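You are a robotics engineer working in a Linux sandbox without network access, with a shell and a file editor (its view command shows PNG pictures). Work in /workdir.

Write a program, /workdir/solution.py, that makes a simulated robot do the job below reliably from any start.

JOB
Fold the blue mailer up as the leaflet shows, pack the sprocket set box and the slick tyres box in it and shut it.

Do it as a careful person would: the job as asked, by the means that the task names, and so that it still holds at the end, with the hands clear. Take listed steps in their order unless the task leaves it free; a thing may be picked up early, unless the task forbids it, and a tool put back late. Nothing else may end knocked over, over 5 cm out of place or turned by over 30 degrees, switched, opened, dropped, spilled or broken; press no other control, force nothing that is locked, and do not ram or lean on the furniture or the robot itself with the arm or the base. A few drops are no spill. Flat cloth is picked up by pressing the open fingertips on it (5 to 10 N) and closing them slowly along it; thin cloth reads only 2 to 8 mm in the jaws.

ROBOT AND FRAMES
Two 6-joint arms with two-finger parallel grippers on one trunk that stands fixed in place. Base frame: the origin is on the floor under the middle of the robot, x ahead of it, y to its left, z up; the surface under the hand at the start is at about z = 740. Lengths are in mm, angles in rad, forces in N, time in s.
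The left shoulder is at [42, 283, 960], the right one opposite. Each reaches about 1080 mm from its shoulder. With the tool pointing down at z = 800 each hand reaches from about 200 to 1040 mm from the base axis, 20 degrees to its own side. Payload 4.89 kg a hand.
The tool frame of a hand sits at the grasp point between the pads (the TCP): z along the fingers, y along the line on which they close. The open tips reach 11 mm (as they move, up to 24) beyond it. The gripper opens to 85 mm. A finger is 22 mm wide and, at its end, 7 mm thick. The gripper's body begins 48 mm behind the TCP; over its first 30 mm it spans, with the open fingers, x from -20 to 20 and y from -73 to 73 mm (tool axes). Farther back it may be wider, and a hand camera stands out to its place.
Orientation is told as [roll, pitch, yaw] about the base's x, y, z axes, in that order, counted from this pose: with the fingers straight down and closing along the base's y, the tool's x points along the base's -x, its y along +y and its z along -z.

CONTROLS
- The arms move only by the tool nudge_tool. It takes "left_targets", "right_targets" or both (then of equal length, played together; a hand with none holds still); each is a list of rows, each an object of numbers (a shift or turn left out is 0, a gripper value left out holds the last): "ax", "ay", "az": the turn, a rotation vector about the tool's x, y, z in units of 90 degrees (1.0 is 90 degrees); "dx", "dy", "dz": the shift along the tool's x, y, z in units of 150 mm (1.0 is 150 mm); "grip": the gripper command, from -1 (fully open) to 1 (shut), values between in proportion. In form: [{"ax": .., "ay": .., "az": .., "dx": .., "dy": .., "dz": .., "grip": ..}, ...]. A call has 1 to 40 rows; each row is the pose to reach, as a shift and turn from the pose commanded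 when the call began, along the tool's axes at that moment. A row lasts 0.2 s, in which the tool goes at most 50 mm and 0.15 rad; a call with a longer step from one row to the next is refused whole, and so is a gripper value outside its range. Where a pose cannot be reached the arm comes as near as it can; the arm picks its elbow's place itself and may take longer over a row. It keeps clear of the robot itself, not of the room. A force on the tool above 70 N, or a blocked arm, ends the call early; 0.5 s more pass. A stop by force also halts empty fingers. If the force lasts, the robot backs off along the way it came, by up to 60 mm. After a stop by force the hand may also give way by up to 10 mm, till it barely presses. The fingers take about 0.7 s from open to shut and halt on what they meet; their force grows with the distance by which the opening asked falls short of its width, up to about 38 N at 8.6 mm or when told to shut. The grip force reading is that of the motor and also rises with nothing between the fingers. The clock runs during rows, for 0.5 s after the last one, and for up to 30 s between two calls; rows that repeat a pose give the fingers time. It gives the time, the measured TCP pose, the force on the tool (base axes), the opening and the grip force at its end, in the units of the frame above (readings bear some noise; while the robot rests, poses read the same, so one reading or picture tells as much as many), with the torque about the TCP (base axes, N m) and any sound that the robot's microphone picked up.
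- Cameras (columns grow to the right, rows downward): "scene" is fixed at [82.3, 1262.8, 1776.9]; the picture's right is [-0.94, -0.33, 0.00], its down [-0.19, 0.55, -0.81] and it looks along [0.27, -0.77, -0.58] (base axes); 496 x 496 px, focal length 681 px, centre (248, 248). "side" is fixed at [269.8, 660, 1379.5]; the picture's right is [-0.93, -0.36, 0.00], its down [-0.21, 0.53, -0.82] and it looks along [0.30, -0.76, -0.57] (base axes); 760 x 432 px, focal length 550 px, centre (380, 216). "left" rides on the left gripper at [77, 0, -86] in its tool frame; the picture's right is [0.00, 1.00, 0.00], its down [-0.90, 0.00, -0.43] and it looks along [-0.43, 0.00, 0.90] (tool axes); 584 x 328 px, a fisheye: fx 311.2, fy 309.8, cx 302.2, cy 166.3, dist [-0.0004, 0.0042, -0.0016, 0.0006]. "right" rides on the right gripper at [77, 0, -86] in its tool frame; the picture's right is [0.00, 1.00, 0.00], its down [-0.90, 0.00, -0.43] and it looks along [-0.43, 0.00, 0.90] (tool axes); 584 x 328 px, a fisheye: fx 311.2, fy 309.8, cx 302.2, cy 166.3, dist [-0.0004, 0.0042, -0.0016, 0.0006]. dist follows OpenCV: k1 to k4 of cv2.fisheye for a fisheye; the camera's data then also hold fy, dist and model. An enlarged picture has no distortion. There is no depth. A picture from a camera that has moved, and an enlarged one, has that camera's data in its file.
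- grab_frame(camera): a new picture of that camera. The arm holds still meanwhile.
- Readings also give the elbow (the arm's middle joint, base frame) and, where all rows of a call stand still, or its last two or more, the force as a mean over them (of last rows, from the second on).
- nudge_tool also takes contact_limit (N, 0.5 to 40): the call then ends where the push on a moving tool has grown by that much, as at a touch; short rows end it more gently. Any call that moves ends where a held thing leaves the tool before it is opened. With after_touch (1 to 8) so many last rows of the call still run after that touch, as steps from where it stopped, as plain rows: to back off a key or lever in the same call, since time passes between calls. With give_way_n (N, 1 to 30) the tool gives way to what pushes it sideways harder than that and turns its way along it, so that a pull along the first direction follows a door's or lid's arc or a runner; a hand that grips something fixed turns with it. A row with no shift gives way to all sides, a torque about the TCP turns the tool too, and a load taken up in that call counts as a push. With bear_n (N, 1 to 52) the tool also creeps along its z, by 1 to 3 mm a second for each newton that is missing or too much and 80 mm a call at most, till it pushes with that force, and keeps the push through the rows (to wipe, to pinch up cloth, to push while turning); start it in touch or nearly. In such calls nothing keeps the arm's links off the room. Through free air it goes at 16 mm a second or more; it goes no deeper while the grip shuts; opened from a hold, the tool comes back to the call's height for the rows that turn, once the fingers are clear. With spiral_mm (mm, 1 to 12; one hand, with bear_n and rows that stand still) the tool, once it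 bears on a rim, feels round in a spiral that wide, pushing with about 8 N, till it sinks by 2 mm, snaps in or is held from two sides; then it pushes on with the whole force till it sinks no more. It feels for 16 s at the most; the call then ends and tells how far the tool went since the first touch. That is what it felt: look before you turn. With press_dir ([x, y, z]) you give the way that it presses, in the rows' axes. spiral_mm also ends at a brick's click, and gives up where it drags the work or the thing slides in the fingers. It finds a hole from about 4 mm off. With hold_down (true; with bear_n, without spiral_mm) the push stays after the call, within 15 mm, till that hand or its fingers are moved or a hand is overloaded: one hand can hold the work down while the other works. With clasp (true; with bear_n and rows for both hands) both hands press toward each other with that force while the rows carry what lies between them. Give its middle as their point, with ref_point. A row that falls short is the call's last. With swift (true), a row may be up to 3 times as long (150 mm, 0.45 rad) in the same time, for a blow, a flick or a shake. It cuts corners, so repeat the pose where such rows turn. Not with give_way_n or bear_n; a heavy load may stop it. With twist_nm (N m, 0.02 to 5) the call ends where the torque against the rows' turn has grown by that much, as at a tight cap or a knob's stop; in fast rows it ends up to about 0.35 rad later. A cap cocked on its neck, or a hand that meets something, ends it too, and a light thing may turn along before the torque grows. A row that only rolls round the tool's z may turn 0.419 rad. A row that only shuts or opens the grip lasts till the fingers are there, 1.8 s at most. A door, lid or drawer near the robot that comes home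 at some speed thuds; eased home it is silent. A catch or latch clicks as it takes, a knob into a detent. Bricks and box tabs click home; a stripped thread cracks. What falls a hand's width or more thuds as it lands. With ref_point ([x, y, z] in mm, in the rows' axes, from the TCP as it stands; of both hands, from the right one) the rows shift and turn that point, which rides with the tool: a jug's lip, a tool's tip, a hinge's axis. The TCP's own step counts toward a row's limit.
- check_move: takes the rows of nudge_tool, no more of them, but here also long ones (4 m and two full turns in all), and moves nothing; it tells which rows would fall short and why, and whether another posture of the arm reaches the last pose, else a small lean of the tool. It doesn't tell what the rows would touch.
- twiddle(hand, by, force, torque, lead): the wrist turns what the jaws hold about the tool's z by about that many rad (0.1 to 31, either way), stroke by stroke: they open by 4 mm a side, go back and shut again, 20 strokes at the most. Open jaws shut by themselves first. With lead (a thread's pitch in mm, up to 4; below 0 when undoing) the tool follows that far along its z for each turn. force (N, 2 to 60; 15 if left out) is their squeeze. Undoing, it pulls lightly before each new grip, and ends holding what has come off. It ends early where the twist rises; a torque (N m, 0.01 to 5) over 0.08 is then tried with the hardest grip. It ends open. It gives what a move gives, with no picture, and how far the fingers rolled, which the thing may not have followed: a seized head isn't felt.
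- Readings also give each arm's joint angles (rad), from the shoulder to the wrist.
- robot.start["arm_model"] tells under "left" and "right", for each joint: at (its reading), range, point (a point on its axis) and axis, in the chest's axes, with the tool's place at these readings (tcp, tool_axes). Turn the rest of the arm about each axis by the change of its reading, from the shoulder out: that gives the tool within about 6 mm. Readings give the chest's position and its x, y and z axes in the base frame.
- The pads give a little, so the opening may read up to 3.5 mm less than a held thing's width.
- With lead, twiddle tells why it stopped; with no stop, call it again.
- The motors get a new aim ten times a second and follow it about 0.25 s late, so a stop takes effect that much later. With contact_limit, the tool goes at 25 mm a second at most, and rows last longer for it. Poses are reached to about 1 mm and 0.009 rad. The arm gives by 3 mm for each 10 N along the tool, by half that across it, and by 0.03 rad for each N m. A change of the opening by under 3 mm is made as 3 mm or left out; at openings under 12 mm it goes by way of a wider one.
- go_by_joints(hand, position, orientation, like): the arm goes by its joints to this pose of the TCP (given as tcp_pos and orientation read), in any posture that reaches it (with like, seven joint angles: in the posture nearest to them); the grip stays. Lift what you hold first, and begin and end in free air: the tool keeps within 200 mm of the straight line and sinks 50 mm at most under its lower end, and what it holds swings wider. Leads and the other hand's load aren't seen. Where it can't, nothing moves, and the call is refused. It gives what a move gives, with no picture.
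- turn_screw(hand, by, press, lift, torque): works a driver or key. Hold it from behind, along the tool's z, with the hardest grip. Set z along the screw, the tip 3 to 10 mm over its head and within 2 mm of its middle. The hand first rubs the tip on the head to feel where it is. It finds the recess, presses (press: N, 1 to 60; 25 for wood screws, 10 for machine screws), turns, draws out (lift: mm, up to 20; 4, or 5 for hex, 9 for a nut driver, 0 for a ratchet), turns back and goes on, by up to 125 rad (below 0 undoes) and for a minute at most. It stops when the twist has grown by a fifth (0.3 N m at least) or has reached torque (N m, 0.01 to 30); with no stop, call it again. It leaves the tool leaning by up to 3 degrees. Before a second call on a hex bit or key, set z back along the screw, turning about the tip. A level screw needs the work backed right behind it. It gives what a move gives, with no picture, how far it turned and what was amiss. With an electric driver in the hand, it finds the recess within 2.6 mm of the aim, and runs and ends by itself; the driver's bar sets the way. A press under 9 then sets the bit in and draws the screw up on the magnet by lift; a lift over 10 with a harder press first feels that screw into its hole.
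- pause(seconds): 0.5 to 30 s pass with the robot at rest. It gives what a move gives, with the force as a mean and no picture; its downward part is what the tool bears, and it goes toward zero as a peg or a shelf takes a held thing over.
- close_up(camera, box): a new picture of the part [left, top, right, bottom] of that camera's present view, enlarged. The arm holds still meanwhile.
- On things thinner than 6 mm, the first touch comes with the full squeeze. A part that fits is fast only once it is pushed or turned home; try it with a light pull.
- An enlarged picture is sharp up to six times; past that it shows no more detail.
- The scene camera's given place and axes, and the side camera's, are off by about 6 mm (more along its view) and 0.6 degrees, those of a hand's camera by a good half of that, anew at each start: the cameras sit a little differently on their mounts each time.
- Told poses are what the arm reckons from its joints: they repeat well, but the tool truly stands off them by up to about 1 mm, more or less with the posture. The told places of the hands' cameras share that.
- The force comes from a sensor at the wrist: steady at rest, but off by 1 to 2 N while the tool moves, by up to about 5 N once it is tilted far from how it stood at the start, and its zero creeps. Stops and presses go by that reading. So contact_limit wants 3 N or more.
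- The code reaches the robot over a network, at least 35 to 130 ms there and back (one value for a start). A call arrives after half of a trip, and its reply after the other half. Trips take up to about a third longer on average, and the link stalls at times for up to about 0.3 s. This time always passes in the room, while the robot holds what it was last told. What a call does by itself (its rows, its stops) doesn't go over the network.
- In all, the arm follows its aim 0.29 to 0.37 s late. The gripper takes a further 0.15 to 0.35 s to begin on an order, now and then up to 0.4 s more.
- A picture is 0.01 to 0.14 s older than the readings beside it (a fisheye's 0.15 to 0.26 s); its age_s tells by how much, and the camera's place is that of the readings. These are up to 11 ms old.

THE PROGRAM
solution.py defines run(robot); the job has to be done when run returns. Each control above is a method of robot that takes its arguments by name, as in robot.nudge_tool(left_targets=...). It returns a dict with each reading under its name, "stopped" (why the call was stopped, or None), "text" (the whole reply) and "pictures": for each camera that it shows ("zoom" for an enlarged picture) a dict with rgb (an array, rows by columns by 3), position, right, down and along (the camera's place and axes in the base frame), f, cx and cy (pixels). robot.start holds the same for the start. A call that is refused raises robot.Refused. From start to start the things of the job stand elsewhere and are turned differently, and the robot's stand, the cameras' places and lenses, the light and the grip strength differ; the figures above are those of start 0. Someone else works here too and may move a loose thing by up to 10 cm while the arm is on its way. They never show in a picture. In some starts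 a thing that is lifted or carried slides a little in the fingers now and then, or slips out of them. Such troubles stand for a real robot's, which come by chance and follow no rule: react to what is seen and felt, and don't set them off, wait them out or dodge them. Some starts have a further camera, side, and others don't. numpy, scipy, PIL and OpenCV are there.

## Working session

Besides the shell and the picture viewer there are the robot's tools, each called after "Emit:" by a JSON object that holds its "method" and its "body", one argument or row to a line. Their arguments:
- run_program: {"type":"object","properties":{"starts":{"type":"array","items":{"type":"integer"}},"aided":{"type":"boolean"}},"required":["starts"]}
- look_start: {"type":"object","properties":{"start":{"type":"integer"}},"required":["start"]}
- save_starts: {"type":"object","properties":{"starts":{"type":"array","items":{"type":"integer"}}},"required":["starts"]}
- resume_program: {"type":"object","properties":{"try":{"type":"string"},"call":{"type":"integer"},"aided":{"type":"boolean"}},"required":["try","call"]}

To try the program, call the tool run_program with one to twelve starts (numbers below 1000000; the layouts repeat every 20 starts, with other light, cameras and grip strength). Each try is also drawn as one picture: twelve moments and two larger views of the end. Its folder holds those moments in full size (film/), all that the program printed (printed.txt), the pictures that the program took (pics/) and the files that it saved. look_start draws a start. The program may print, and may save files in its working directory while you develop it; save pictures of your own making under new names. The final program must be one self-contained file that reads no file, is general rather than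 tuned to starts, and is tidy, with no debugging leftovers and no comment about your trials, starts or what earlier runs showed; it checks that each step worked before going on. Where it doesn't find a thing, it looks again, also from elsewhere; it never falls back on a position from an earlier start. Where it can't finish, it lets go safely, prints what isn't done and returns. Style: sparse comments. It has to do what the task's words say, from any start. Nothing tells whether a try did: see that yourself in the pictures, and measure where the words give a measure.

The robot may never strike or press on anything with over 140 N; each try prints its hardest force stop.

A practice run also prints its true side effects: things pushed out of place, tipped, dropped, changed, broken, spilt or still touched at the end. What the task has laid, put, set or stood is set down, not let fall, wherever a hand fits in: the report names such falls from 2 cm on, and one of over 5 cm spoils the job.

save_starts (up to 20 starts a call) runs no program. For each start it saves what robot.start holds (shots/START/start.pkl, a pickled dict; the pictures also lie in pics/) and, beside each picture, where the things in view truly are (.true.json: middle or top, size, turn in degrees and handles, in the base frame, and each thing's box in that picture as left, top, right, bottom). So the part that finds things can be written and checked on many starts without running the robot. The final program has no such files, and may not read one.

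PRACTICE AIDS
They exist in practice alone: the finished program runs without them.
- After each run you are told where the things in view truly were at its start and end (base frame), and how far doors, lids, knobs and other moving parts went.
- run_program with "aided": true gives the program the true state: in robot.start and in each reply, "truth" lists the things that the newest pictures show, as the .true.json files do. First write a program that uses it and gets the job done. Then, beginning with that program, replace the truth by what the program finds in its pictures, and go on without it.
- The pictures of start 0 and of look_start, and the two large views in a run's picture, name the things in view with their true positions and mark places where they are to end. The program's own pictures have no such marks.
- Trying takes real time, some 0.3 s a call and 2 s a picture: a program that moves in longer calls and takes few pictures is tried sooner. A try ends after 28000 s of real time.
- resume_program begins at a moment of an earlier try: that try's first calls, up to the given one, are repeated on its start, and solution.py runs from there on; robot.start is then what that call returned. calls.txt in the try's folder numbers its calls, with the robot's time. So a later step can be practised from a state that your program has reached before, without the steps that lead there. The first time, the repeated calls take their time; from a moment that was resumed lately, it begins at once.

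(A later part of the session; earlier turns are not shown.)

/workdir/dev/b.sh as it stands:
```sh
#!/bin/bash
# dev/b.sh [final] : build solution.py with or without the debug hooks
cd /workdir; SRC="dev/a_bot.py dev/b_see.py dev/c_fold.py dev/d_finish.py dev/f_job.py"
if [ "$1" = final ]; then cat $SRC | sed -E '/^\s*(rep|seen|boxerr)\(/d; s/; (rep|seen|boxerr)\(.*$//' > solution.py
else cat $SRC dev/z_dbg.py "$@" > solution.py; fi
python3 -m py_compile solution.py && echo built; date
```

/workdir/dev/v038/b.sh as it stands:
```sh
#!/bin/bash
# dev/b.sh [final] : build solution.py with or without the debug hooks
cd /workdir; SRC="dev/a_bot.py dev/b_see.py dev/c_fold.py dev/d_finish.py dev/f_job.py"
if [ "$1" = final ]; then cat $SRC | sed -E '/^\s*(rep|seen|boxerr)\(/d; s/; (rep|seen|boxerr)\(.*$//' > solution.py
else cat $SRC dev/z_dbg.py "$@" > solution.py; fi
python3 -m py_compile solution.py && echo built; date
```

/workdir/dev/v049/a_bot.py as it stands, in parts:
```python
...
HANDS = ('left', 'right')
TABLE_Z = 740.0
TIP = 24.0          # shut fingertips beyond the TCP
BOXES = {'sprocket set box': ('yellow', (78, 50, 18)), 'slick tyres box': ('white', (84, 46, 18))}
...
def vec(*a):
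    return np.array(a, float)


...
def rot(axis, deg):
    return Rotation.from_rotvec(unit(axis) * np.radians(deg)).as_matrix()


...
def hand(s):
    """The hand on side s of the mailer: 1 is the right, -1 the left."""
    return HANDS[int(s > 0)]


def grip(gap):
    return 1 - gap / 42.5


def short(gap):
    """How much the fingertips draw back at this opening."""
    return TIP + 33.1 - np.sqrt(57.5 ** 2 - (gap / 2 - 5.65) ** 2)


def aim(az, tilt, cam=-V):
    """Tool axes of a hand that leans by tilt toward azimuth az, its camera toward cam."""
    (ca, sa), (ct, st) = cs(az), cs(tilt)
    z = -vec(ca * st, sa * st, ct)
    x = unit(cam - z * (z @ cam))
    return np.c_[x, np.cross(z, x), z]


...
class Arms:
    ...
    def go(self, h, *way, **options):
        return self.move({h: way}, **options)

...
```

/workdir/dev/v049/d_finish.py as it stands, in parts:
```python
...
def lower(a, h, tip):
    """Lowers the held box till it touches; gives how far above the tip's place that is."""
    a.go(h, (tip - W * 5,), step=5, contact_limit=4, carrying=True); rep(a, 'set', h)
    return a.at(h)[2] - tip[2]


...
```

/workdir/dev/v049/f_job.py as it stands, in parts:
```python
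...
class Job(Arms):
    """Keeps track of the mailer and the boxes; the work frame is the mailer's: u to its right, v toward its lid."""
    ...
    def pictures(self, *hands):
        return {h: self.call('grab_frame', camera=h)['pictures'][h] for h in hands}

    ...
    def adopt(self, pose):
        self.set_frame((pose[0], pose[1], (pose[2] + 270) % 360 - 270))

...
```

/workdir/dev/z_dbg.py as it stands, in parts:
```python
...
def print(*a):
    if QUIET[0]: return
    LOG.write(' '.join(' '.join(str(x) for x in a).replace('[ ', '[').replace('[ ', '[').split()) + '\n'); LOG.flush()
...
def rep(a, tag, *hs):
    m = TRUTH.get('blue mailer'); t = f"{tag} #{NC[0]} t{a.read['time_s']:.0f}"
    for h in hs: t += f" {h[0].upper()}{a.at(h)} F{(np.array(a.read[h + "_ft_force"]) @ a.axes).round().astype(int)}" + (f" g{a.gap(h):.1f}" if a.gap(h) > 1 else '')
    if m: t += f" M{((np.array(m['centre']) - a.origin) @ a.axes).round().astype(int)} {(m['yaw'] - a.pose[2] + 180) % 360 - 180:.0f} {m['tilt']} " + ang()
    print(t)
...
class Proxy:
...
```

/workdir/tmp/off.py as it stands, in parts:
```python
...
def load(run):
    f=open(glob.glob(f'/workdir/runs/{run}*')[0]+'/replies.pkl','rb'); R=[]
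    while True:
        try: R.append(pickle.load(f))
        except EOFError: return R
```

```bash
cd /workdir && ls runs/049_start84012/pics | grep png | tr '\n' ' '; cat dev/pics.py; cat dev/geo.py | head -70
```

```text
000_left.png 000_right.png 000_scene.png 000_side.png 002_left.png 003_right.png 005_left.png 006_right.png 009_left.png 010_right.png 014_left.png 015_right.png 037_left.png 038_right.png 041_left.png 053_left.png 054_right.png 057_left.png 096_left.png 097_right.png 099_left.png 119_left.png 120_right.png 122_right.png 141_left.png 142_right.png 145_right.png 172_left.png 173_right.png 175_left.png 202_left.png 203_right.png 206_left.png 212_right.png 220_left.png 221_right.png 224_left.png 225_right.png 228_left.png 230_left.png 232_left.png 237_left.png 238_right.png 241_left.png 247_left.png 248_right.png 251_left.png 256_left.png 257_right.png 261_left.png 266_left.png 267_right.png import sys,cv2,numpy as np,glob
d=glob.glob('/workdir/runs/'+sys.argv[1]+'*')[0]
ims=[]
for n in sys.argv[2:]:
    f=glob.glob(f'{d}/pics/{int(n):03d}_*.png')[0]
    im=cv2.imread(f); cv2.putText(im,f.split('/')[-1],(4,16),0,.55,(0,255,255),2); ims.append(cv2.resize(im,(584,328)))
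while len(ims)%3: ims.append(ims[0]*0)
cv2.imwrite('/workdir/tmp/sheet.png',np.vstack([np.hstack(ims[i:i+3]) for i in range(0,len(ims),3)]))
import numpy as np, cv2, pickle
from scipy.spatial.transform import Rotation as Rot
A=lambda *a: np.array(a,float)
def rt(axis,deg): a=np.array(axis,float); return Rot.from_rotvec(a/np.linalg.norm(a)*np.radians(deg)).as_matrix()
def box(c,h,R=np.eye(3)): return np.array([np.array(c,float)+R@(np.array(h)*[i,j,k]) for i in(-1,1) for j in(-1,1) for k in(-1,1)])
def cyl(a,b,r,n=12):
    a=np.array(a,float);b=np.array(b,float);d=(b-a)/np.linalg.norm(b-a);e=np.cross(d,[.3,.5,.81]);e/=np.linalg.norm(e);f=np.cross(d,e)
    ring=np.array([r*(np.cos(t)*e+np.sin(t)*f) for t in np.arange(n)*2*np.pi/n]); return np.vstack([a+ring,b+ring])
def slab(yz,hx,r=0):
    o=[(0,0)] if r==0 else [(r*np.cos(t),r*np.sin(t)) for t in np.arange(8)*np.pi/4]
    return np.array([(x,y+a,z+b) for y,z in yz for a,b in o for x in(-hx,hx)])
def hand(gap):
    """convex parts in the tool frame"""
    y=gap/2-5.65; z=np.sqrt(57.5**2-y*y); J=A(13.2+y,-77.5+z); tip=z-33.1; K=J+A(18,-6.5)
    t=0.8*(85.3-gap)/85.3; D=A(30.6+31.5*np.cos(t)+3.76*np.sin(t),-83.5+31.5*np.sin(t)-3.76*np.cos(t))
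    P={}
    for s,n in((1,'+'),(-1,'-')):
        m=A(1,s,1)
        P['pad'+n]=slab([(gap/2,tip),(gap/2+7.3,tip),(gap/2,tip-37.5),(gap/2+7.3,tip-37.5)],11)*m
        P['fol'+n]=np.vstack([slab([J,K],13.5,5.5),slab([(gap/2+7.3,tip-30),(gap/2+3,tip-37)],9)])*m
        P['spr'+n]=slab([J,(13.2,-77.5)],19.5,5.5)*m
        P['cou'+n]=slab([K,D],13,6)*m
        P['drv'+n]=slab([D,(30.6,-83.5)],12,7)*m
    P['palm']=np.vstack([box((0,0,-77),(20,38,8)),cyl((0,0,-90),(0,0,-94),37)])
    P['body']=cyl((0,0,-92),(0,0,-142),38)
    P['ft']=cyl((0,0,-142),(0,0,-190),39)
    P['cam']=box((82,0,-97),(12,12,12),rt((0,1,0),-25.5))
    P['stalk']=cyl((35,0,-119),(75,0,-100),6)
    P['plug']=box((-45,0,-103),(8,14,15))
    return P
def arm(model,q):
    """joint points and tool pose for joint angles q (7)"""
    pts=np.array(model['point'],float); ax=np.array(model['axis'],float); tcp=np.array(model['tcp'],float); T=np.array(model['tool_axes'],float).T
    for i in range(7):
        if i==2: continue
        R=Rot.from_rotvec(ax[i]*(q[i]-model['at'][i])).as_matrix(); o=pts[i].copy()
        pts[i+1:]=(pts[i+1:]-o)@R.T+o; ax[i+1:]=ax[i+1:]@R.T; tcp=R@(tcp-o)+o; T=R@T
    return pts+[0,0,960],ax,tcp+[0,0,960],T
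def ik(model,p,R,q):
    q=np.array(q,float)
    for _ in range(60):
        pts,ax,t,T=arm(model,q); e=np.r_[p-t,200*Rot.from_matrix(R@T.T).as_rotvec()]
        if np.abs(e).max()<.05: break
        J=np.array([np.r_[np.cross(ax[i],t-pts[i]),200*ax[i]] for i in range(7)]).T
        d=J.T@np.linalg.solve(J@J.T+25*np.eye(6),e); q+=d*min(1,.3/np.abs(d).max())
    return q,np.abs(e).max()
def links(model,q):
    p,ax,t,T=arm(model,q); h=-T[:,2]; wc=t+h*242; m=(p[5]-wc)/100; n=(p[4]-p[5])/127
    return {'w3':cyl(wc-h*60,wc+h*58,42),'w2':cyl(wc,p[5]+m*58,42),'w1':cyl(p[5],p[4]+n*55,42),'fore':cyl(p[4],p[3],46),'elbow':cyl(p[3]+n*65,p[3]-n*190,60)}
def poly(pts): return np.array([(u,v,z) for u,v in pts for z in(0,3)],float)
def rect(u0,u1,v0,v1): return [(u0,v0),(u1,v0),(u1,v1),(u0,v1)]
def mailer(**a):
    P={}; I=(np.eye(3),np.zeros(3))
    def hinge(par,piv,axis,deg):
        R=rt(axis,deg); o=A(piv[0],piv[1],1.5); return par[0]@R,par[0]@(o-R@o)+par[1]
    def add(n,T,pts): P[n]=poly(pts)@T[0].T+T[1]
    g=lambda k:a.get(k,0)
    add('base',I,rect(-83,83,-51.5,51.5))
    F=hinge(I,(0,-51.5),(-1,0,0),g('FW')); add('FW',F,rect(-80.5,80.5,-114,-51.5))
    B=hinge(I,(0,51.5),(1,0,0),g('BW')); add('BW',B,rect(-80.5,80.5,51.5,114.5))
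    L=hinge(B,(0,114.5),(1,0,0),g('L')); add('L',L,rect(-72,72,114.5,214))
    T=hinge(L,(0,214),(1,0,0),g('TF')); add('TF',T,[(-67,214),(67,214),(67,250),(61,264),(47,270),(-47,270),(-61,264),(-67,250)])
    for s,n in((1,'R'),(-1,'L')):
        m=lambda pts,k=1:[(s*u,k*v) for u,v in pts]; ax=(0,-s,0)
        ear=[(80,54.5),(123,54.5),(127,59),(127,96),(102,111),(80,112)]
        add(n+'FE',hinge(F,(s*80,0),ax,g(n+'FE')),m(ear,-1)); add(n+'BE',hinge(B,(s*80,0),ax,g(n+'BE')),m(ear))
        add(n+'LW',hinge(L,(s*72,0),ax,g(n+'LW')),m([(72,117),(82,119),(95,126),(110,140),(125,159),(125,188),(72,207)]))
        O=hinge(I,(s*83.2,0),ax,g(n+'OW')); add(n+'OW',O,m(rect(83.2,146.3,-53,53)))
        Tp=hinge(O,(s*146.3,0),ax,g(n+'WT')); add(n+'WT',Tp,m(rect(146.3,153,-49,49)))
        add(n+'IW',hinge(Tp,(s*153,0),ax,g(n+'IW')),m([(153,-49),(213.7,-45.5),(217,-9),(217,9),(213.7,45.5),(153,49)]))
```

```bash
cd /workdir && python3 dev/pics.py 049_start84012 202 203 206 212 220 221 224 225 228 230 232 237
```

```text
(no output)
```

View /workdir/tmp/sheet.png

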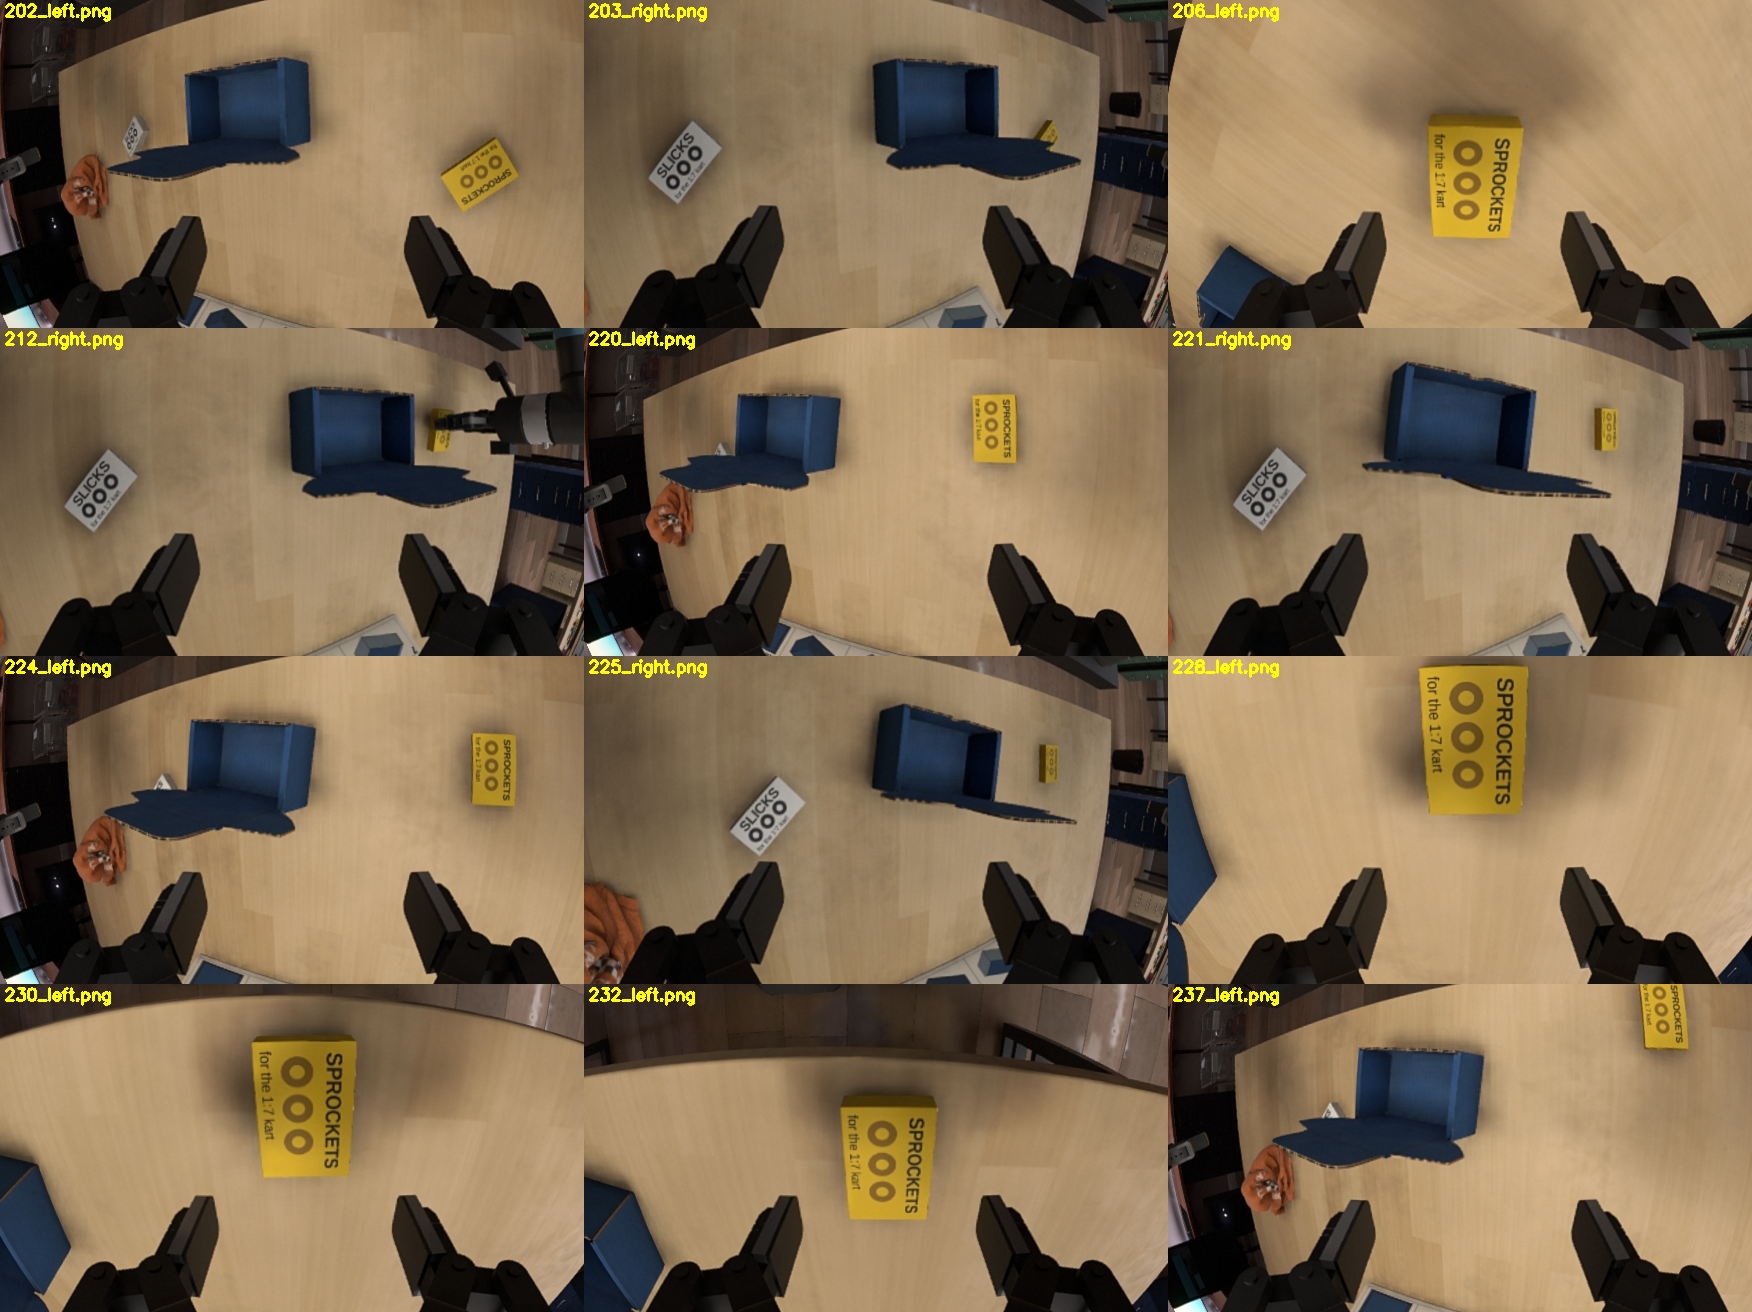

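```bash
cd /workdir && for r in runs/0{39,43,44,45,49}_*; do p=$(grep -v '^The mailer is folded' $r/printed.txt | cut -c1-110 | tr '\n' '|'); n=$(wc -l < $r/calls.txt); w=$(grep -c grab_frame $r/calls.txt); [ -n "$p" ] && echo "$r n=$n pics=$w $p"; done; grep -l check_move dev/*.py; grep -h -A3 check_move dev/e*.py | head -20
```

```text
runs/044_start7367 n=259 pics=48 Packing the slick tyres box: the fingers met something beside the slick tyres box|
runs/044_start7630 n=260 pics=48 Packing the sprocket set box: the left hand does not hold the sprocket set box as it should|
runs/045_start51137 n=284 pics=53 Packing the sprocket set box: stopped in row 7 (left hand): the held thing left the tool; the commanded pose i|
runs/045_start51522 n=264 pics=48 Packing the slick tyres box: stopped in row 9 (right hand): the held thing left the tool; the commanded pose i|
runs/045_start52034 n=261 pics=48 Packing the slick tyres box: stopped in row 6 (right hand): the held thing left the tool; the commanded pose i|
runs/049_start83002 n=260 pics=48 Packing the slick tyres box: the fingers met something beside the slick tyres box|
runs/049_start83123 n=299 pics=61 Folding the back wall: stopped in row 4 (left hand): the force on the tool passed its limit at 70 N (the readi|Packing the sprocket set box: stopped in row 7 (left hand): the held thing left the tool; the commanded pose i|Packing the sprocket set box: stopped in row 7 (left hand): the held thing left the tool; the commanded pose i|
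runs/049_start83244 n=266 pics=49 Packing the sprocket set box: stopped in row 6 (left hand): the held thing left the tool; the commanded pose i|
runs/049_start84012 n=227 pics=48 Packing the sprocket set box: a pose is out of reach|Packing the sprocket set box: a pose is out of reach|Packing the sprocket set box: a pose is out of reach|Packing the sprocket set box: a pose is out of reach|Stopped: Packing the sprocket set box did not work. Not done: packing the boxes, shutting the mailer.|
```

```bash
cd /workdir && for r in runs/0{39,43,44,45,49}_*; do echo -n "${r#runs/0}:$(grep -c grab_frame $r/calls.txt) "; done; cat dev/segs.py
```

```text
39_start100:45 39_start121:45 39_start142:45 39_start163:46 39_start184:47 39_start205:34 39_start226:45 39_start247:45 39_start268:45 39_start289:49 39_start310:48 39_start331:45 43_start412:45 43_start433:50 43_start454:46 43_start475:45 43_start496:51 43_start517:45 43_start538:45 43_start559:45 43_start565:45 43_start581:43 43_start602:45 43_start623:45 44_start7000:45 44_start7124:43 44_start7246:45 44_start7367:48 44_start7488:45 44_start7509:45 44_start7630:48 44_start7751:45 44_start7872:45 44_start7993:45 44_start8014:45 44_start8135:45 45_start51016:45 45_start51137:53 45_start51258:45 45_start51379:45 45_start51401:43 45_start51522:48 45_start51643:49 45_start51765:45 45_start51885:45 45_start51911:45 45_start52034:48 45_start52157:49 49_start83002:48 49_start83123:61 49_start83244:49 49_start83365:45 49_start83486:45 49_start83507:45 49_start83628:49 49_start83749:45 49_start83870:45 49_start83991:45 49_start84012:48 49_start84133:45 import sys,glob
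# calls between the overhead looks (pairs of grab_frame), per run
for d in sorted(glob.glob(f'runs/{sys.argv[1]}_*')):
    L=[l.split() for l in open(d+'/calls.txt')]
    out=[];n=0;i=0
    while i<len(L):
        if L[i][3]=='grab_frame':
            k=0
            while i<len(L) and L[i][3]=='grab_frame': k+=1;i+=1
            out.append(f'{n}'+('|' if k>1 else ','));n=0
        else: n+=1;i+=1
    print(d[-8:],''.join(out))
```

```bash
cd /workdir && sed -n 164,184p runs/049_start84012/calls.txt; ls runs/049_start84012/film; python3 - <<'E'
import json
for n in ('212_right','220_left'):
    d=json.load(open(f'/workdir/runs/049_start84012/pics/{n}.json')); print({k:v for k,v in d.items() if k in('position','age_s','time_s')})
E
cat dev/e7.py
```

```text
164 368.7 s nudge_tool
165 372.2 s nudge_tool
166 372.2 s grab_frame
167 372.3 s grab_frame
168 376.2 s nudge_tool
169 377.8 s nudge_tool
170 377.8 s grab_frame
171 379.0 s nudge_tool
172 380.7 s nudge_tool
173 383.2 s nudge_tool
174 385.8 s nudge_tool
175 385.8 s grab_frame
176 388.6 s nudge_tool
177 389.8 s nudge_tool
178 392.5 s nudge_tool
179 396.7 s nudge_tool
180 398.6 s nudge_tool
181 400.3 s nudge_tool
182 402.4 s nudge_tool
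183 402.5 s grab_frame
184 402.5 s grab_frame
00_0s.png
01_26s.png
02_48s.png
03_72s.png
04_99s.png
05_129s.png
06_156s.png
07_206s.png
08_261s.png
09_325s.png
10_383s.png
11_460s.png
{'position': [396.8, -241.5, 1110.1], 'age_s': 0.199}
{'position': [397.6, 287.4, 1110.3], 'age_s': 0.2}
def tbox(a, name):
    t = TRUTH[name]
    return (np.array(t['centre']) - a.origin) @ a.axes, rot(W, t['yaw'] - a.pose[2]) @ U, t['size']
def run(robot):
    a = Arms(Proxy(robot)); tframe(a)
    BOX = dict(FW=90, BW=90, **{n + k: 90 for n in 'LR' for k in ('FE', 'BE', 'OW', 'WT', 'IW')})
    try:
        s = -1
        if FAKE:
            a.set_frame((a.pose[0] - (25 if a.pose[0] > 450 else 0), 0, -90)); park(a, 1); park(a, -1); rep(a, 'parked')
        state(a, BOX)
        if not FAKE: tframe(a)
        state(a, BOX, ('L',), ('RLW', 'LLW'))
        take_lid(a, s, 88.8); state(a, BOX, ('L', 'LLW', 'RLW'))
        fold_wing(a, -s); state(a, dict(BOX, RLW=90), ('L', 'LLW', 'TF'))
        bend_flap(a, -s); state(a, dict(BOX, RLW=90, TF=62), ('L',), ('LLW', 'ROW', 'RWT'))
        hold_side(a, -s); leave_lid(a, s); rep(a, 'left'); state(a, dict(BOX, RLW=90, TF=62), ('LLW',), ('L',))
        fold_wing(a, s); state(a, BOX, ('L', 'LLW', 'RLW', 'TF'))
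        shut(a, s)
    except Trouble as e: print('Trouble', e)
```

```bash
cd /workdir && cat > dev/e8.py <<'E'
def run(robot):
    a = Job(Proxy(robot)); a.pictures('right')
    m = TRUTH['blue mailer']; a.adopt((*m['centre'][:2], m['yaw'])); print('frame', a.pose)
    name, k, s = 'sprocket set box', 1, -1
    width = BOXES[name][1][1]; a.grip['left'] = grip(width - 9)
    h, R, z, tilt = hand(s), aim(270, 5), 6 - short(width), rot(V, -k * 15)
    place = vec(k * (59 - width), 3, 3) + tilt @ vec(k * width / 2, -11, z)
    def show(tag):
        a.pictures('right'); t = TRUTH[name]; rep(a, tag, h)
        print('   box', (np.array(t['centre']) - a.origin) @ a.axes, t['yaw'], t.get('tilt'))
    show('start')
    rows = a.rows({h: [(vec(s * 165, -8, z + 78), R), (place + W * 74, tilt @ R)]}, 30, .13)[h]
    for i in range(0, len(rows), 2):
        a.go(h, *rows[i:i + 2], step=50, turn=.15, carrying=True); show(f'row{i}')
    print(lower(a, h, place)); show('low')
    for y in (150, 240, 330, 420):
        for az, t in ((270, 5), (90, 10), (90, 25), (0, 25), (180, 25), (0, 35), (180, 35)):
            o = []
            for x in range(220, 400, 15):
                Rw = rot(W, -90) @ aim(az, t, -V if az in (90, 270) else -U)
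                p0, R0 = a.cmd[h]; rows = []
                for zz in (300, 6):
                    p = vec(x if zz == 6 else 480, y, TABLE_Z + zz) - Rw[:, 2] * TIP
                    shift, spin = (p - p0) @ R0 / 150, Rotation.from_matrix(R0.T @ Rw).as_rotvec() / (np.pi / 2)
                    rows.append(dict(zip(('dx', 'dy', 'dz', 'ax', 'ay', 'az'), map(float, (*shift, *spin)))))
                r = robot.check_move(left_targets=rows)
                w = p - Rw[:, 2] * 242
                if y == 240 and az == 270 and x in (220, 295, 385): print(r['text'][:400], list(r))
                o.append(f"{np.linalg.norm(w[:2] - (42, 283)):.0f}{'x' if 'short' in r['text'] and 'row 2' in r['text'] else ''}")
            print(y, az, t, ' '.join(o))
E
dev/b.sh dev/e8.py
```

```text
built
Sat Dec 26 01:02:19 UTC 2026
```

Emit:
{"method": "resume_program", "body": {
  "try": "049_start84012",
  "call": 175,
  "aided": true
}}

```text
start 84012: the program ran to its end; ended at 407 s after 350 calls; force stops 0; side effects: gear box is still touched; picture: runs/050_start84012/film.png
truly, at the start (base frame, mm): blue mailer middle [386.0, 12.0, 741.0], turned -40.0 degrees; sprocket set box middle [469.0, 325.0, 749.0], turned -51.0 degrees; blue mailer inside top [389.0, 15.0, 743.0], turned -40.0 degrees; slick tyres box middle [455.0, -304.0, 749.0], turned 134.0 degrees; blue mailer right inner wall middle [527.0, -106.0, 741.0], turned to -0.0 degrees (shut 90.0, open 0.0); blue mailer tuck flap middle [542.0, 198.0, 741.0], turned to -0.0 degrees (shut 90.0, open 0.0); blue mailer right wall top middle [501.0, -84.0, 741.0], turned to -0.0 degrees (shut 90.0, open 0.0); blue mailer right outer wall middle [475.0, -62.0, 741.0], turned to -0.0 degrees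 (shut 90.0, open 0.0); blue mailer right front ear middle [413.0, -117.0, 741.0], turned to -0.0 degrees (shut 90.0, open 0.0); blue mailer lid middle [492.0, 138.0, 741.0], turned to -0.0 degrees (shut 90.0, open 0.0); blue mailer right lid wing middle [565.0, 77.0, 741.0], turned to 0.0 degrees (shut 90.0, open 0.0); blue mailer right back ear middle [517.0, 9.0, 741.0], turned to 0.0 degrees (shut 90.0, open 0.0); blue mailer left lid wing middle [419.0, 199.0, 741.0], turned to 0.0 degrees (shut 90.0, open 0.0); mailer leaflet middle [868.0, -37.0, 873.0], turned -85.0 degrees; blue mailer back wall middle [440.0, 76.0, 741.0], turned to -0.0 degrees (shut 90.0, open 0.0); blue mailer front wall middle [333.0, -52.0, 741.0], turned to 0.0 degrees (shut 90.0, open 0.0)
truly, at the end (base frame, mm): blue mailer middle [390.0, -77.0, 741.0], turned -99.0 degrees; sprocket set box middle [403.0, -11.0, 824.0], turned 1.0 degrees; blue mailer inside top [394.0, -77.0, 743.0], turned -99.0 degrees; slick tyres box middle [455.0, -304.0, 749.0], turned 134.0 degrees; blue mailer left wall top middle [402.0, 3.0, 804.0], turned to 92.4 degrees (shut 90.0, open 0.0); blue mailer left lid wing middle [457.0, 9.0, 854.0], turned to -0.0 degrees (shut 90.0, open 0.0); blue mailer left inner wall middle [402.0, -1.0, 774.0], turned to 87.0 degrees (shut 90.0, open 0.0); blue mailer left outer wall middle [403.0, 6.0, 773.0], turned to 89.6 degrees (shut 90.0, open 0.0); blue mailer left front ear middle [374.0, 7.0, 772.0], turned to 89.4 degrees (shut 90.0, open 0.0); blue mailer left back ear middle [431.0, -2.0, 772.0], turned to 89.4 degrees (shut 90.0, open 0.0); blue mailer lid middle [443.0, -85.0, 854.0], turned to -0.7 degrees (shut 90.0, open 0.0); blue mailer front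 wall middle [339.0, -69.0, 773.0], turned to 89.4 degrees (shut 90.0, open 0.0); blue mailer back wall middle [442.0, -85.0, 773.0], turned to 89.4 degrees (shut 90.0, open 0.0); blue mailer tuck flap middle [445.0, -85.0, 932.0], turned to 0.0 degrees (shut 90.0, open 0.0); blue mailer right wall top middle [378.0, -156.0, 804.0], turned to 94.4 degrees (shut 90.0, open 0.0); blue mailer right inner wall middle [379.0, -152.0, 773.0], turned to 84.9 degrees (shut 90.0, open 0.0)
truly, parts that move: blue mailer right inner wall turns from 90 (shut) to 0 (open) degrees: -0 at the start, -0 to 108.4 on the way, 84.9 at the end; blue mailer tuck flap turns from 90 (shut) to 0 (open) degrees: -0 at the start, -0 to -0 on the way, 0 at the end; blue mailer right wall top turns from 90 (shut) to 0 (open) degrees: -0 at the start, -1.3 to 97.6 on the way, 94.4 at the end; blue mailer right outer wall turns from 90 (shut) to 0 (open) degrees: -0 at the start, -0 to 90.4 on the way, 89.6 at the end; blue mailer right front ear turns from 90 (shut) to 0 (open) degrees: -0 at the start, -37.5 to 157.5 on the way, 89.4 at the end; blue mailer lid turns from 90 (shut) to 0 (open) degrees: -0 at the start, -4.9 to 4.1 on the way, -0.7 at the end; blue mailer right lid wing turns from 90 (shut) to 0 (open) degrees: 0 at the start, -0.1 to 0.4 on the way, -0.1 at the end; blue mailer right back ear turns from 90 (shut) to 0 (open) degrees: 0 at the start, -18.4 to 160.7 on the way, 89.4 at the end
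```

```bash
cd /workdir && cp dev/final_049.py solution.py; cat runs/050_start84012/log.txt | cut -c1-420
```

```text
frame [399. 22. -88.]
start #2 t386 L[-215. -10.3 19.2] F[-1 0 0] g49.2 M[0 0 1] 0 0 FW89 BW89 LFE89 LBE89 LOW90 LWT94 LIW85 RWT94
box [-215.1 -0.5 15. ] 3.0 10
row0 #4 t387 L[-182. -8.7 60.4] F[0 0 -1] g49.2 M[0 0 1] 0 0
box [-182.1 1.4 57. ] 2.0 10
row2 #6 t388 L[-137. -8.5 81.7] F[0 0 -1] g49.2 M[0 0 1] 0 0
box [-137. 1.8 78. ] 2.0 10
row4 #8 t389 L[-81.1 -8.1 83.3] F[-1 -1 1] g49.2 M[15 -3 1] -1 0 RIW85
box [-80. 1.8 80. ] 1.0 12
row6 #10 t390 L[-24.8 -8.2 84.8] F[-2 0 1] g49.2 M[54 -7 1] -5 0
box [-24. 1.8 82. ] 0.0 14
row8 #12 t392 L[31.8 -8. 87.1] F[-1 -1 1] g49.2 M[99 -14 2] -11 0 LWT92 LIW87
box [33.1 1.8 84. ] 0.0 18
set #13 t393 L[32.3 -8. 85.4] F[0 -1 -1] g49.2 M[99 -12 1] -11 0
72.98634752779544
low #14 t393 L[32.3 -8. 85.4] F[0 -1 -1] g49.2 M[99 -12 1] -11 0
box [33.1 2.8 84. ] 1.0 15
150 270 5 204 216 228 240 253 266 279 292 305 319 333 346
150 90 10 261 274 287 300 314 327 341 355 369 383 397 411
150 90 25 319 333 347 361 375 389 403 417 431 446 460 474
150 0 25 303x 312 322 332 342 352 363 375 386 398 410 422
150 180 25 179x 194x 209x 224x 239x 254 269 284 299 314 329 344
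150 0 35 337x 345 353 362 372 382 392 402 413 424 435 446
150 180 35 179x 194x 209x 224x 239x 254x 269x 284 299 314 329 344
left hand would fall short: row 2 (row 2: the arm would meet the robot's body; short by 71.0 mm and 0.0 rad; another posture of the arm reaches the last pose) ['stopped', 'text', 'left hand would fall short', 'truth', 'pictures']
every row is in reach ['stopped', 'text', 'every row is in reach', 'truth', 'pictures']
every row is in reach ['stopped', 'text', 'every row is in reach', 'truth', 'pictures']
240 270 5 161x 175x 190x 204x 219x 234 249 263 278 293 308 323
240 90 10 228 243 258 273 287 302 317 332 347 362 377 392
240 90 25 294 308 323 338 353 368 383 398 413 428 443 457
240 0 25 236x 248 260 272 284 297 310 323 336 349 363 377
240 180 25 191x 205x 219x 234x 248x 262x 277x 291x 306 321 335 350
240 0 35 264x 275 286 297 308 320 332 344 356 369 382 395
240 180 35 209x 222x 235x 248x 262x 276x 290x 303x 318 332 346 360
330 270 5 162x 176x 191x 205x 220x 235x 249x 264x 279x 294 308 323
330 90 10 229x 244x 258x 273x 288 303 318 333 347 362 377 392
330 90 25 294 309 324 339 354 368 383 398 413 428 443 458
330 0 25 190x 204x 218 232 247 261 276 290 305 320 334 349
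330 180 25 239x 250x 262x 274x 286x 299x 312x 325x 338 351 365 378
330 0 35 207x 220 233 247 260 274 288 302 316 330 345 359
330 180 35 267x 278x 288x 299x 311x 322x 334x 346 359 371 384 397
420 270 5 207x 218x 230x 242x 255x 268x 281x 294x 307x 321x 334 348
420 90 10 263x 276x 289x 302x 315x 329 343 357 370 384 398 413
420 90 25 321 335 348 362 376 390 404 418 433 447 461 476
420 0 25 180x 195x 209x 224x 239x 254x 269x 284 299 314 329 344
420 180 25 306x 315x 325x 335x 345x 355x 366 377 389 400 412 424
420 0 35 179x 194x 209x 224x 239x 253x 268 283 298 313 328 343
420 180 35 340x 348x 357x 365x 375 385 395 405 416 426 438 449
```

```bash
cd /workdir; sed -n 36,68p runs/049_start83123/calls.txt | tr '\n' ';'; echo; cat runs/049_start83123/printed.txt | cut -c1-500; sed -n 36,68p runs/049_start83365/calls.txt | tr '\n' ';'; ls runs/049_start83123/pics | grep png | head -30 | tr '\n' ' '; grep -h -B3 -A6 "^tipped" runs/048_start3/log.txt | cut -c1-200
```

```text
36 69.2 s nudge_tool;37 72.4 s nudge_tool;38 74.5 s nudge_tool;39 78.7 s nudge_tool;40 80.6 s nudge_tool;41 80.7 s grab_frame;42 80.8 s grab_frame;43 85.5 s nudge_tool;44 85.7 s grab_frame;45 87.3 s nudge_tool;46 88.9 s nudge_tool;47 90.5 s nudge_tool;48 93.0 s nudge_tool;49 96.9 s nudge_tool;50 97.9 s nudge_tool;51 99.5 s nudge_tool;52 101.0 s nudge_tool;53 108.0 s nudge_tool;54 109.5 s nudge_tool;55 110.8 s nudge_tool;56 115.2 s nudge_tool;57 116.8 s nudge_tool;58 118.1 s nudge_tool;59 120.2 s nudge_tool;60 123.4 s nudge_tool;61 126.3 s nudge_tool;62 130.0 s nudge_tool;63 130.1 s grab_frame;64 130.2 s grab_frame;65 134.9 s nudge_tool;66 135.8 s nudge_tool;67 140.0 s nudge_tool;68 141.5 s nudge_tool;
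Folding the back wall: stopped in row 4 (left hand): the force on the tool passed its limit at 70 N (the readings are from after the stop); the commanded pose is now the measured one
Packing the sprocket set box: stopped in row 7 (left hand): the held thing left the tool; the commanded pose is now the measured one
Packing the sprocket set box: stopped in row 7 (left hand): the held thing left the tool; the commanded pose is now the measured one
The mailer is folded, packed and shut.
36 66.8 s nudge_tool;37 70.7 s nudge_tool;38 72.8 s nudge_tool;39 76.9 s nudge_tool;40 78.8 s nudge_tool;41 78.9 s grab_frame;42 78.9 s grab_frame;43 83.8 s nudge_tool;44 83.8 s grab_frame;45 85.4 s nudge_tool;46 87.0 s nudge_tool;47 88.5 s nudge_tool;48 91.0 s nudge_tool;49 95.0 s nudge_tool;50 95.9 s nudge_tool;51 97.4 s nudge_tool;52 99.0 s nudge_tool;53 105.9 s nudge_tool;54 107.4 s nudge_tool;55 108.7 s nudge_tool;56 113.0 s nudge_tool;57 114.5 s nudge_tool;58 117.8 s nudge_tool;59 120.0 s nudge_tool;60 124.2 s nudge_tool;61 127.5 s nudge_tool;62 128.5 s nudge_tool;63 130.0 s nudge_tool;64 131.5 s nudge_tool;65 133.0 s nudge_tool;66 134.8 s nudge_tool;67 136.3 s nudge_tool;68 138.6 s nudge_tool;000_left.png 000_right.png 000_scene.png 000_side.png 002_left.png 003_right.png 005_left.png 006_right.png 009_left.png 010_right.png 014_left.png 015_right.png 037_left.png 038_right.png 041_right.png 053_left.png 054_right.png 056_right.png 082_left.png 083_right.png 102_left.png 103_right.png 105_right.png 125_left.png 126_right.png 128_left.png 147_left.png 148_right.png 151_left.png 178_left.png touch-0.1 #47 t87 M[-1 1 1] -0 0
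pinch #48 t90 L[-0.5 -51.8 3.3] F[-1 -1 0] g2.9 M[-1 0 2] -0 0 FW90
touch-1.1 #51 t96 M[-1 0 2] -0 0
tipped #53 t105 L[-0.9 6.3 95.4] F[-1 0 -3] g2.9 R[58. 89.9 9.5] F[-3 -6 34] M[-1 29 48] -0 63 FW54 BW63 ROW2
flat #57 t113 L[-0.8 -50.9 4.2] F[0 -1 0] g2.9 M[-1 1 2] -0 0 FW90 BW28 ROW1
under #58 t116 R[56.4 216.9 78.6] F[-2 1 -3] M[-1 1 2] -0 0 BW32
touch-0.9 #63 t128 M[-3 -3 2] 1 0 FW87
held #64 t131 L[-141.1 0.5 2.2] F[4 -1 36] g78.5 M[-3 -3 2] 1 0
a52 #65 t132 R[56.1 166.7 121.4] F[-4 1 -3] M[-3 -3 2] 1 0 BW48 L4
a64 #66 t134 R[57.2 105.9 81.5] F[-4 2 -3] M[-3 -3 2] 1 0 BW60
```

```bash
cd /workdir && cat > dev/e9.py <<'E'
def run(robot):
    a = Job(Proxy(robot)); a.pictures(*HANDS)
    m = TRUTH['blue mailer']; print(m)
    a.adopt((*m['centre'][:2], m['yaw'])); rep(a, 'start', *HANDS)
    for k, t in TRUTH.items(): print(k, t['centre'], t.get('now'), t.get('tilt'))
    print(robot.start['text'][:900])
    for c in ('scene', 'side'):
        try:
            p = robot.grab_frame(camera=c)
            q = robot.close_up(camera=c, box=[130, 130, 370, 370] if c == 'scene' else [200, 60, 560, 400])
        except robot.Refused as e: print(e)
E
dev/b.sh dev/e9.py
```

```text
built
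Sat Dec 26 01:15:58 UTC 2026
```

Emit:
{"method": "resume_program", "body": {
  "try": "049_start83123",
  "call": 58,
  "aided": true
}}

```text
start 83123: the program crashed; ended at 118 s after 2 calls; force stops 1, the hardest at 70 N; side effects: spares mailer front is still touched; picture: runs/051_start83123/film.png
truly, at the start (base frame, mm): blue mailer middle [460.0, 57.0, 741.0], turned -100.0 degrees; sprocket set box middle [528.0, 359.0, 749.0], turned 138.0 degrees; blue mailer inside top [464.0, 56.0, 743.0], turned -100.0 degrees; slick tyres box middle [587.0, -302.0, 749.0], turned -169.0 degrees; blue mailer right back ear middle [523.0, -58.0, 741.0], turned to 0.0 degrees (shut 90.0, open 0.0); blue mailer right inner wall middle [429.0, -124.0, 741.0], turned to -0.0 degrees (shut 90.0, open 0.0); blue mailer right lid wing middle [606.0, -64.0, 741.0], turned to 0.0 degrees (shut 90.0, open 0.0); blue mailer right wall top middle [435.0, -91.0, 741.0], turned to -0.0 degrees (shut 90.0, open 0.0); blue mailer right outer wall middle [441.0, -57.0, 741.0], turned to -0.0 degrees (shut 90.0, open 0.0); blue mailer back wall middle [542.0, 43.0, 741.0], turned to -0.0 degrees (shut 90.0, open 0.0); blue mailer lid middle [622.0, 29.0, 741.0], turned to -0.0 degrees (shut 90.0, open 0.0); blue mailer right front ear middle [362.0, -31.0, 741.0], turned to -0.0 degrees (shut 90.0, open 0.0); blue mailer left inner wall middle [491.0, 238.0, 741.0], turned to -0.0 degrees (shut 90.0, open 0.0); blue mailer tuck flap middle [699.0, 16.0, 741.0], turned to -0.0 degrees (shut 90.0, open 0.0); blue mailer left wall top middle [485.0, 205.0, 741.0], turned to -0.0 degrees (shut 90.0, open 0.0); blue mailer left back ear middle [558.0,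 144.0, 741.0], turned to 0.0 degrees (shut 90.0, open 0.0)
truly, at the end (base frame, mm): blue mailer middle [443.0, -3.0, 742.0], turned -90.0 degrees; sprocket set box middle [528.0, 359.0, 749.0], turned 138.0 degrees; blue mailer inside top [447.0, -3.0, 743.0], turned -90.0 degrees; slick tyres box middle [587.0, -302.0, 749.0], turned -169.0 degrees; blue mailer front wall middle [393.0, -2.0, 773.0], turned to 91.8 degrees (shut 90.0, open 0.0); blue mailer right front ear middle [386.0, -104.0, 772.0], turned to -16.3 degrees (shut 90.0, open 0.0); blue mailer left front ear middle [387.0, 99.0, 772.0], turned to -16.3 degrees (shut 90.0, open 0.0); blue mailer right outer wall middle [443.0, -118.0, 742.0], turned to 0.7 degrees (shut 90.0, open 0.0); blue mailer left outer wall middle [444.0, 112.0, 742.0], turned to 0.6 degrees (shut 90.0, open 0.0); blue mailer back wall middle [525.0, -3.0, 750.0], turned to 14.8 degrees (shut 90.0, open 0.0); blue mailer right lid wing middle [604.0, -98.0, 770.0], turned to 0.5 degrees (shut 90.0, open 0.0); blue mailer right wall top middle [443.0, -152.0, 742.0], turned to -0.1 degrees (shut 90.0, open 0.0); blue mailer left wall top middle [444.0, 147.0, 742.0], turned to -0.1 degrees (shut 90.0, open 0.0); blue mailer right back ear middle [523.0, -105.0, 750.0], turned to 0.9 degrees (shut 90.0, open 0.0); blue mailer left back ear middle [524.0, 100.0, 749.0], turned to 0.1 degrees (shut 90.0, open 0.0); blue mailer right inner wall middle [443.0, -186.0, 743.0], turned to -0.0 degrees (shut 90.0, open 0.0)
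truly, parts that move: blue mailer right back ear turns from 90 (shut) to 0 (open) degrees: 0 at the start, 0 to 1 on the way, 0.9 at the end; blue mailer right inner wall turns from 90 (shut) to 0 (open) degrees: -0 at the start, -0 to -0 on the way, -0 at the end; blue mailer right lid wing turns from 90 (shut) to 0 (open) degrees: 0 at the start, 0 to 0.5 on the way, 0.5 at the end; blue mailer right wall top turns from 90 (shut) to 0 (open) degrees: -0 at the start, -0.1 to -0 on the way, -0.1 at the end; blue mailer right outer wall turns from 90 (shut) to 0 (open) degrees: -0 at the start, -0 to 4.1 on the way, 0.7 at the end; blue mailer back wall turns from 90 (shut) to 0 (open) degrees: -0 at the start, -0 to 39.9 on the way, 14.8 at the end; blue mailer lid turns from 90 (shut) to 0 (open) degrees: -0 at the start, -0 to 0.3 on the way, 0.3 at the end; blue mailer right front ear turns from 90 (shut) to 0 (open) degrees: -0 at the start, -36.9 to -0 on the way, -16.3 at the end
Traceback (most recent call last):
  File "solution.py", line 1157, in run
    for k, t in TRUTH.items(): print(k, t['centre'], t.get('now'), t.get('tilt'))
                                        ~^^^^^^^^^^
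KeyError: 'centre'
```

```bash
cd /workdir && cp dev/final_049.py solution.py; cat runs/051_start83123/log.txt | cut -c1-420; python3 - <<'E'
import pickle,cv2,glob,numpy as np
s=pickle.load(open('/workdir/runs/051_start83123/replies.pkl','rb')); print(s['text'][:1200])
fs=sorted(glob.glob('/workdir/runs/051_start83123/pics/*.png')); print(fs)
print(sorted(glob.glob('/workdir/runs/051_start83123/film/*')))
E
```

```text
{'name': 'blue mailer', 'centre': [443.0, -3.0, 742.0], 'size': [166.0, 103.0, 3.0], 'yaw': -90.0, 'tilt': 0, 'foot_top_z': [740.0, 743.0]}
start #2 t118 L[-0.7 -50.5 28.5] F[0 1 0] g2.7 R[217.9 195.4 78.3] F[0 4 -2] M[0 0 2] 0 0 FW92 BW15 LFE-16 RFE-16
blue mailer [443.0, -3.0, 742.0] None 0
sprocket set box [528.0, 359.0, 749.0] None 0
time_s: 118.1
left_tcp_pos: [393.2, -2.2, 792.5]
left_orientation: [0.031, 0.005, 1.569]
left_ft_force: [1.3, 0.0, 0.0]
left_torque: [-0.05, 0.12, 0.03]
left_finger_gap: 2.7
left_finger_force: 30.2
left_joint angles: [0.641, 0.442, 0.0, 2.03, 2.449, 1.548, 2.208]
left_elbow: [201.0, 306.0, 1344.1]
right_tcp_pos: [640.8, -239.1, 833.8]
right_orientation: [0.866, 0.073, 0.07]
right_ft_force: [4.0, 0.1, -1.7]
right_torque: [0.14, 0.36, 0.46]
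right_finger_gap: 0.0
right_finger_force: 28.2
right_joint angles: [-0.227, 0.576, 0.0, 1.82, 2.004, 0.775, -0.429]
right_elbow: [286.8, -465.1, 1316.1]
left joints allow a turn about the tool's z of: [5.236, -0.698]
chest position: [-0.0, -0.3, 960.1]
chest axes: [[1.0, 0.0, 0.0], [0.0, 1.0, 0.0], [0.0, 0.0, 1.0]]
stops so far: 1, the hardest at 70 N
stopped in row 3 (left hand): the force on the tool changed by as much as was asked; the commanded pose now lies on the row's line, as far along as the tool got
['/workdir/runs/051_start83123/pics/077_left.png', '/workdir/runs/051_start83123/pics/078_right.png']
['/workdir/runs/051_start83123/film/00_0s.png', '/workdir/runs/051_start83123/film/01_13s.png', '/workdir/runs/051_start83123/film/02_18s.png', '/workdir/runs/051_start83123/film/03_35s.png', '/workdir/runs/051_start83123/film/04_48s.png', '/workdir/runs/051_start83123/film/05_53s.png', '/workdir/runs/051_start83123/film/06_69s.png', '/workdir/runs/051_start83123/film/07_75s.png', '/workdir/runs/051_start83123/film/08_86s.png', '/workdir/runs/051_start83123/film/09_99s.png', '/workdir/runs/051_start83123/film/10_108s.png', '/workdir/runs/051_start83123/film/11_118s.png']
```

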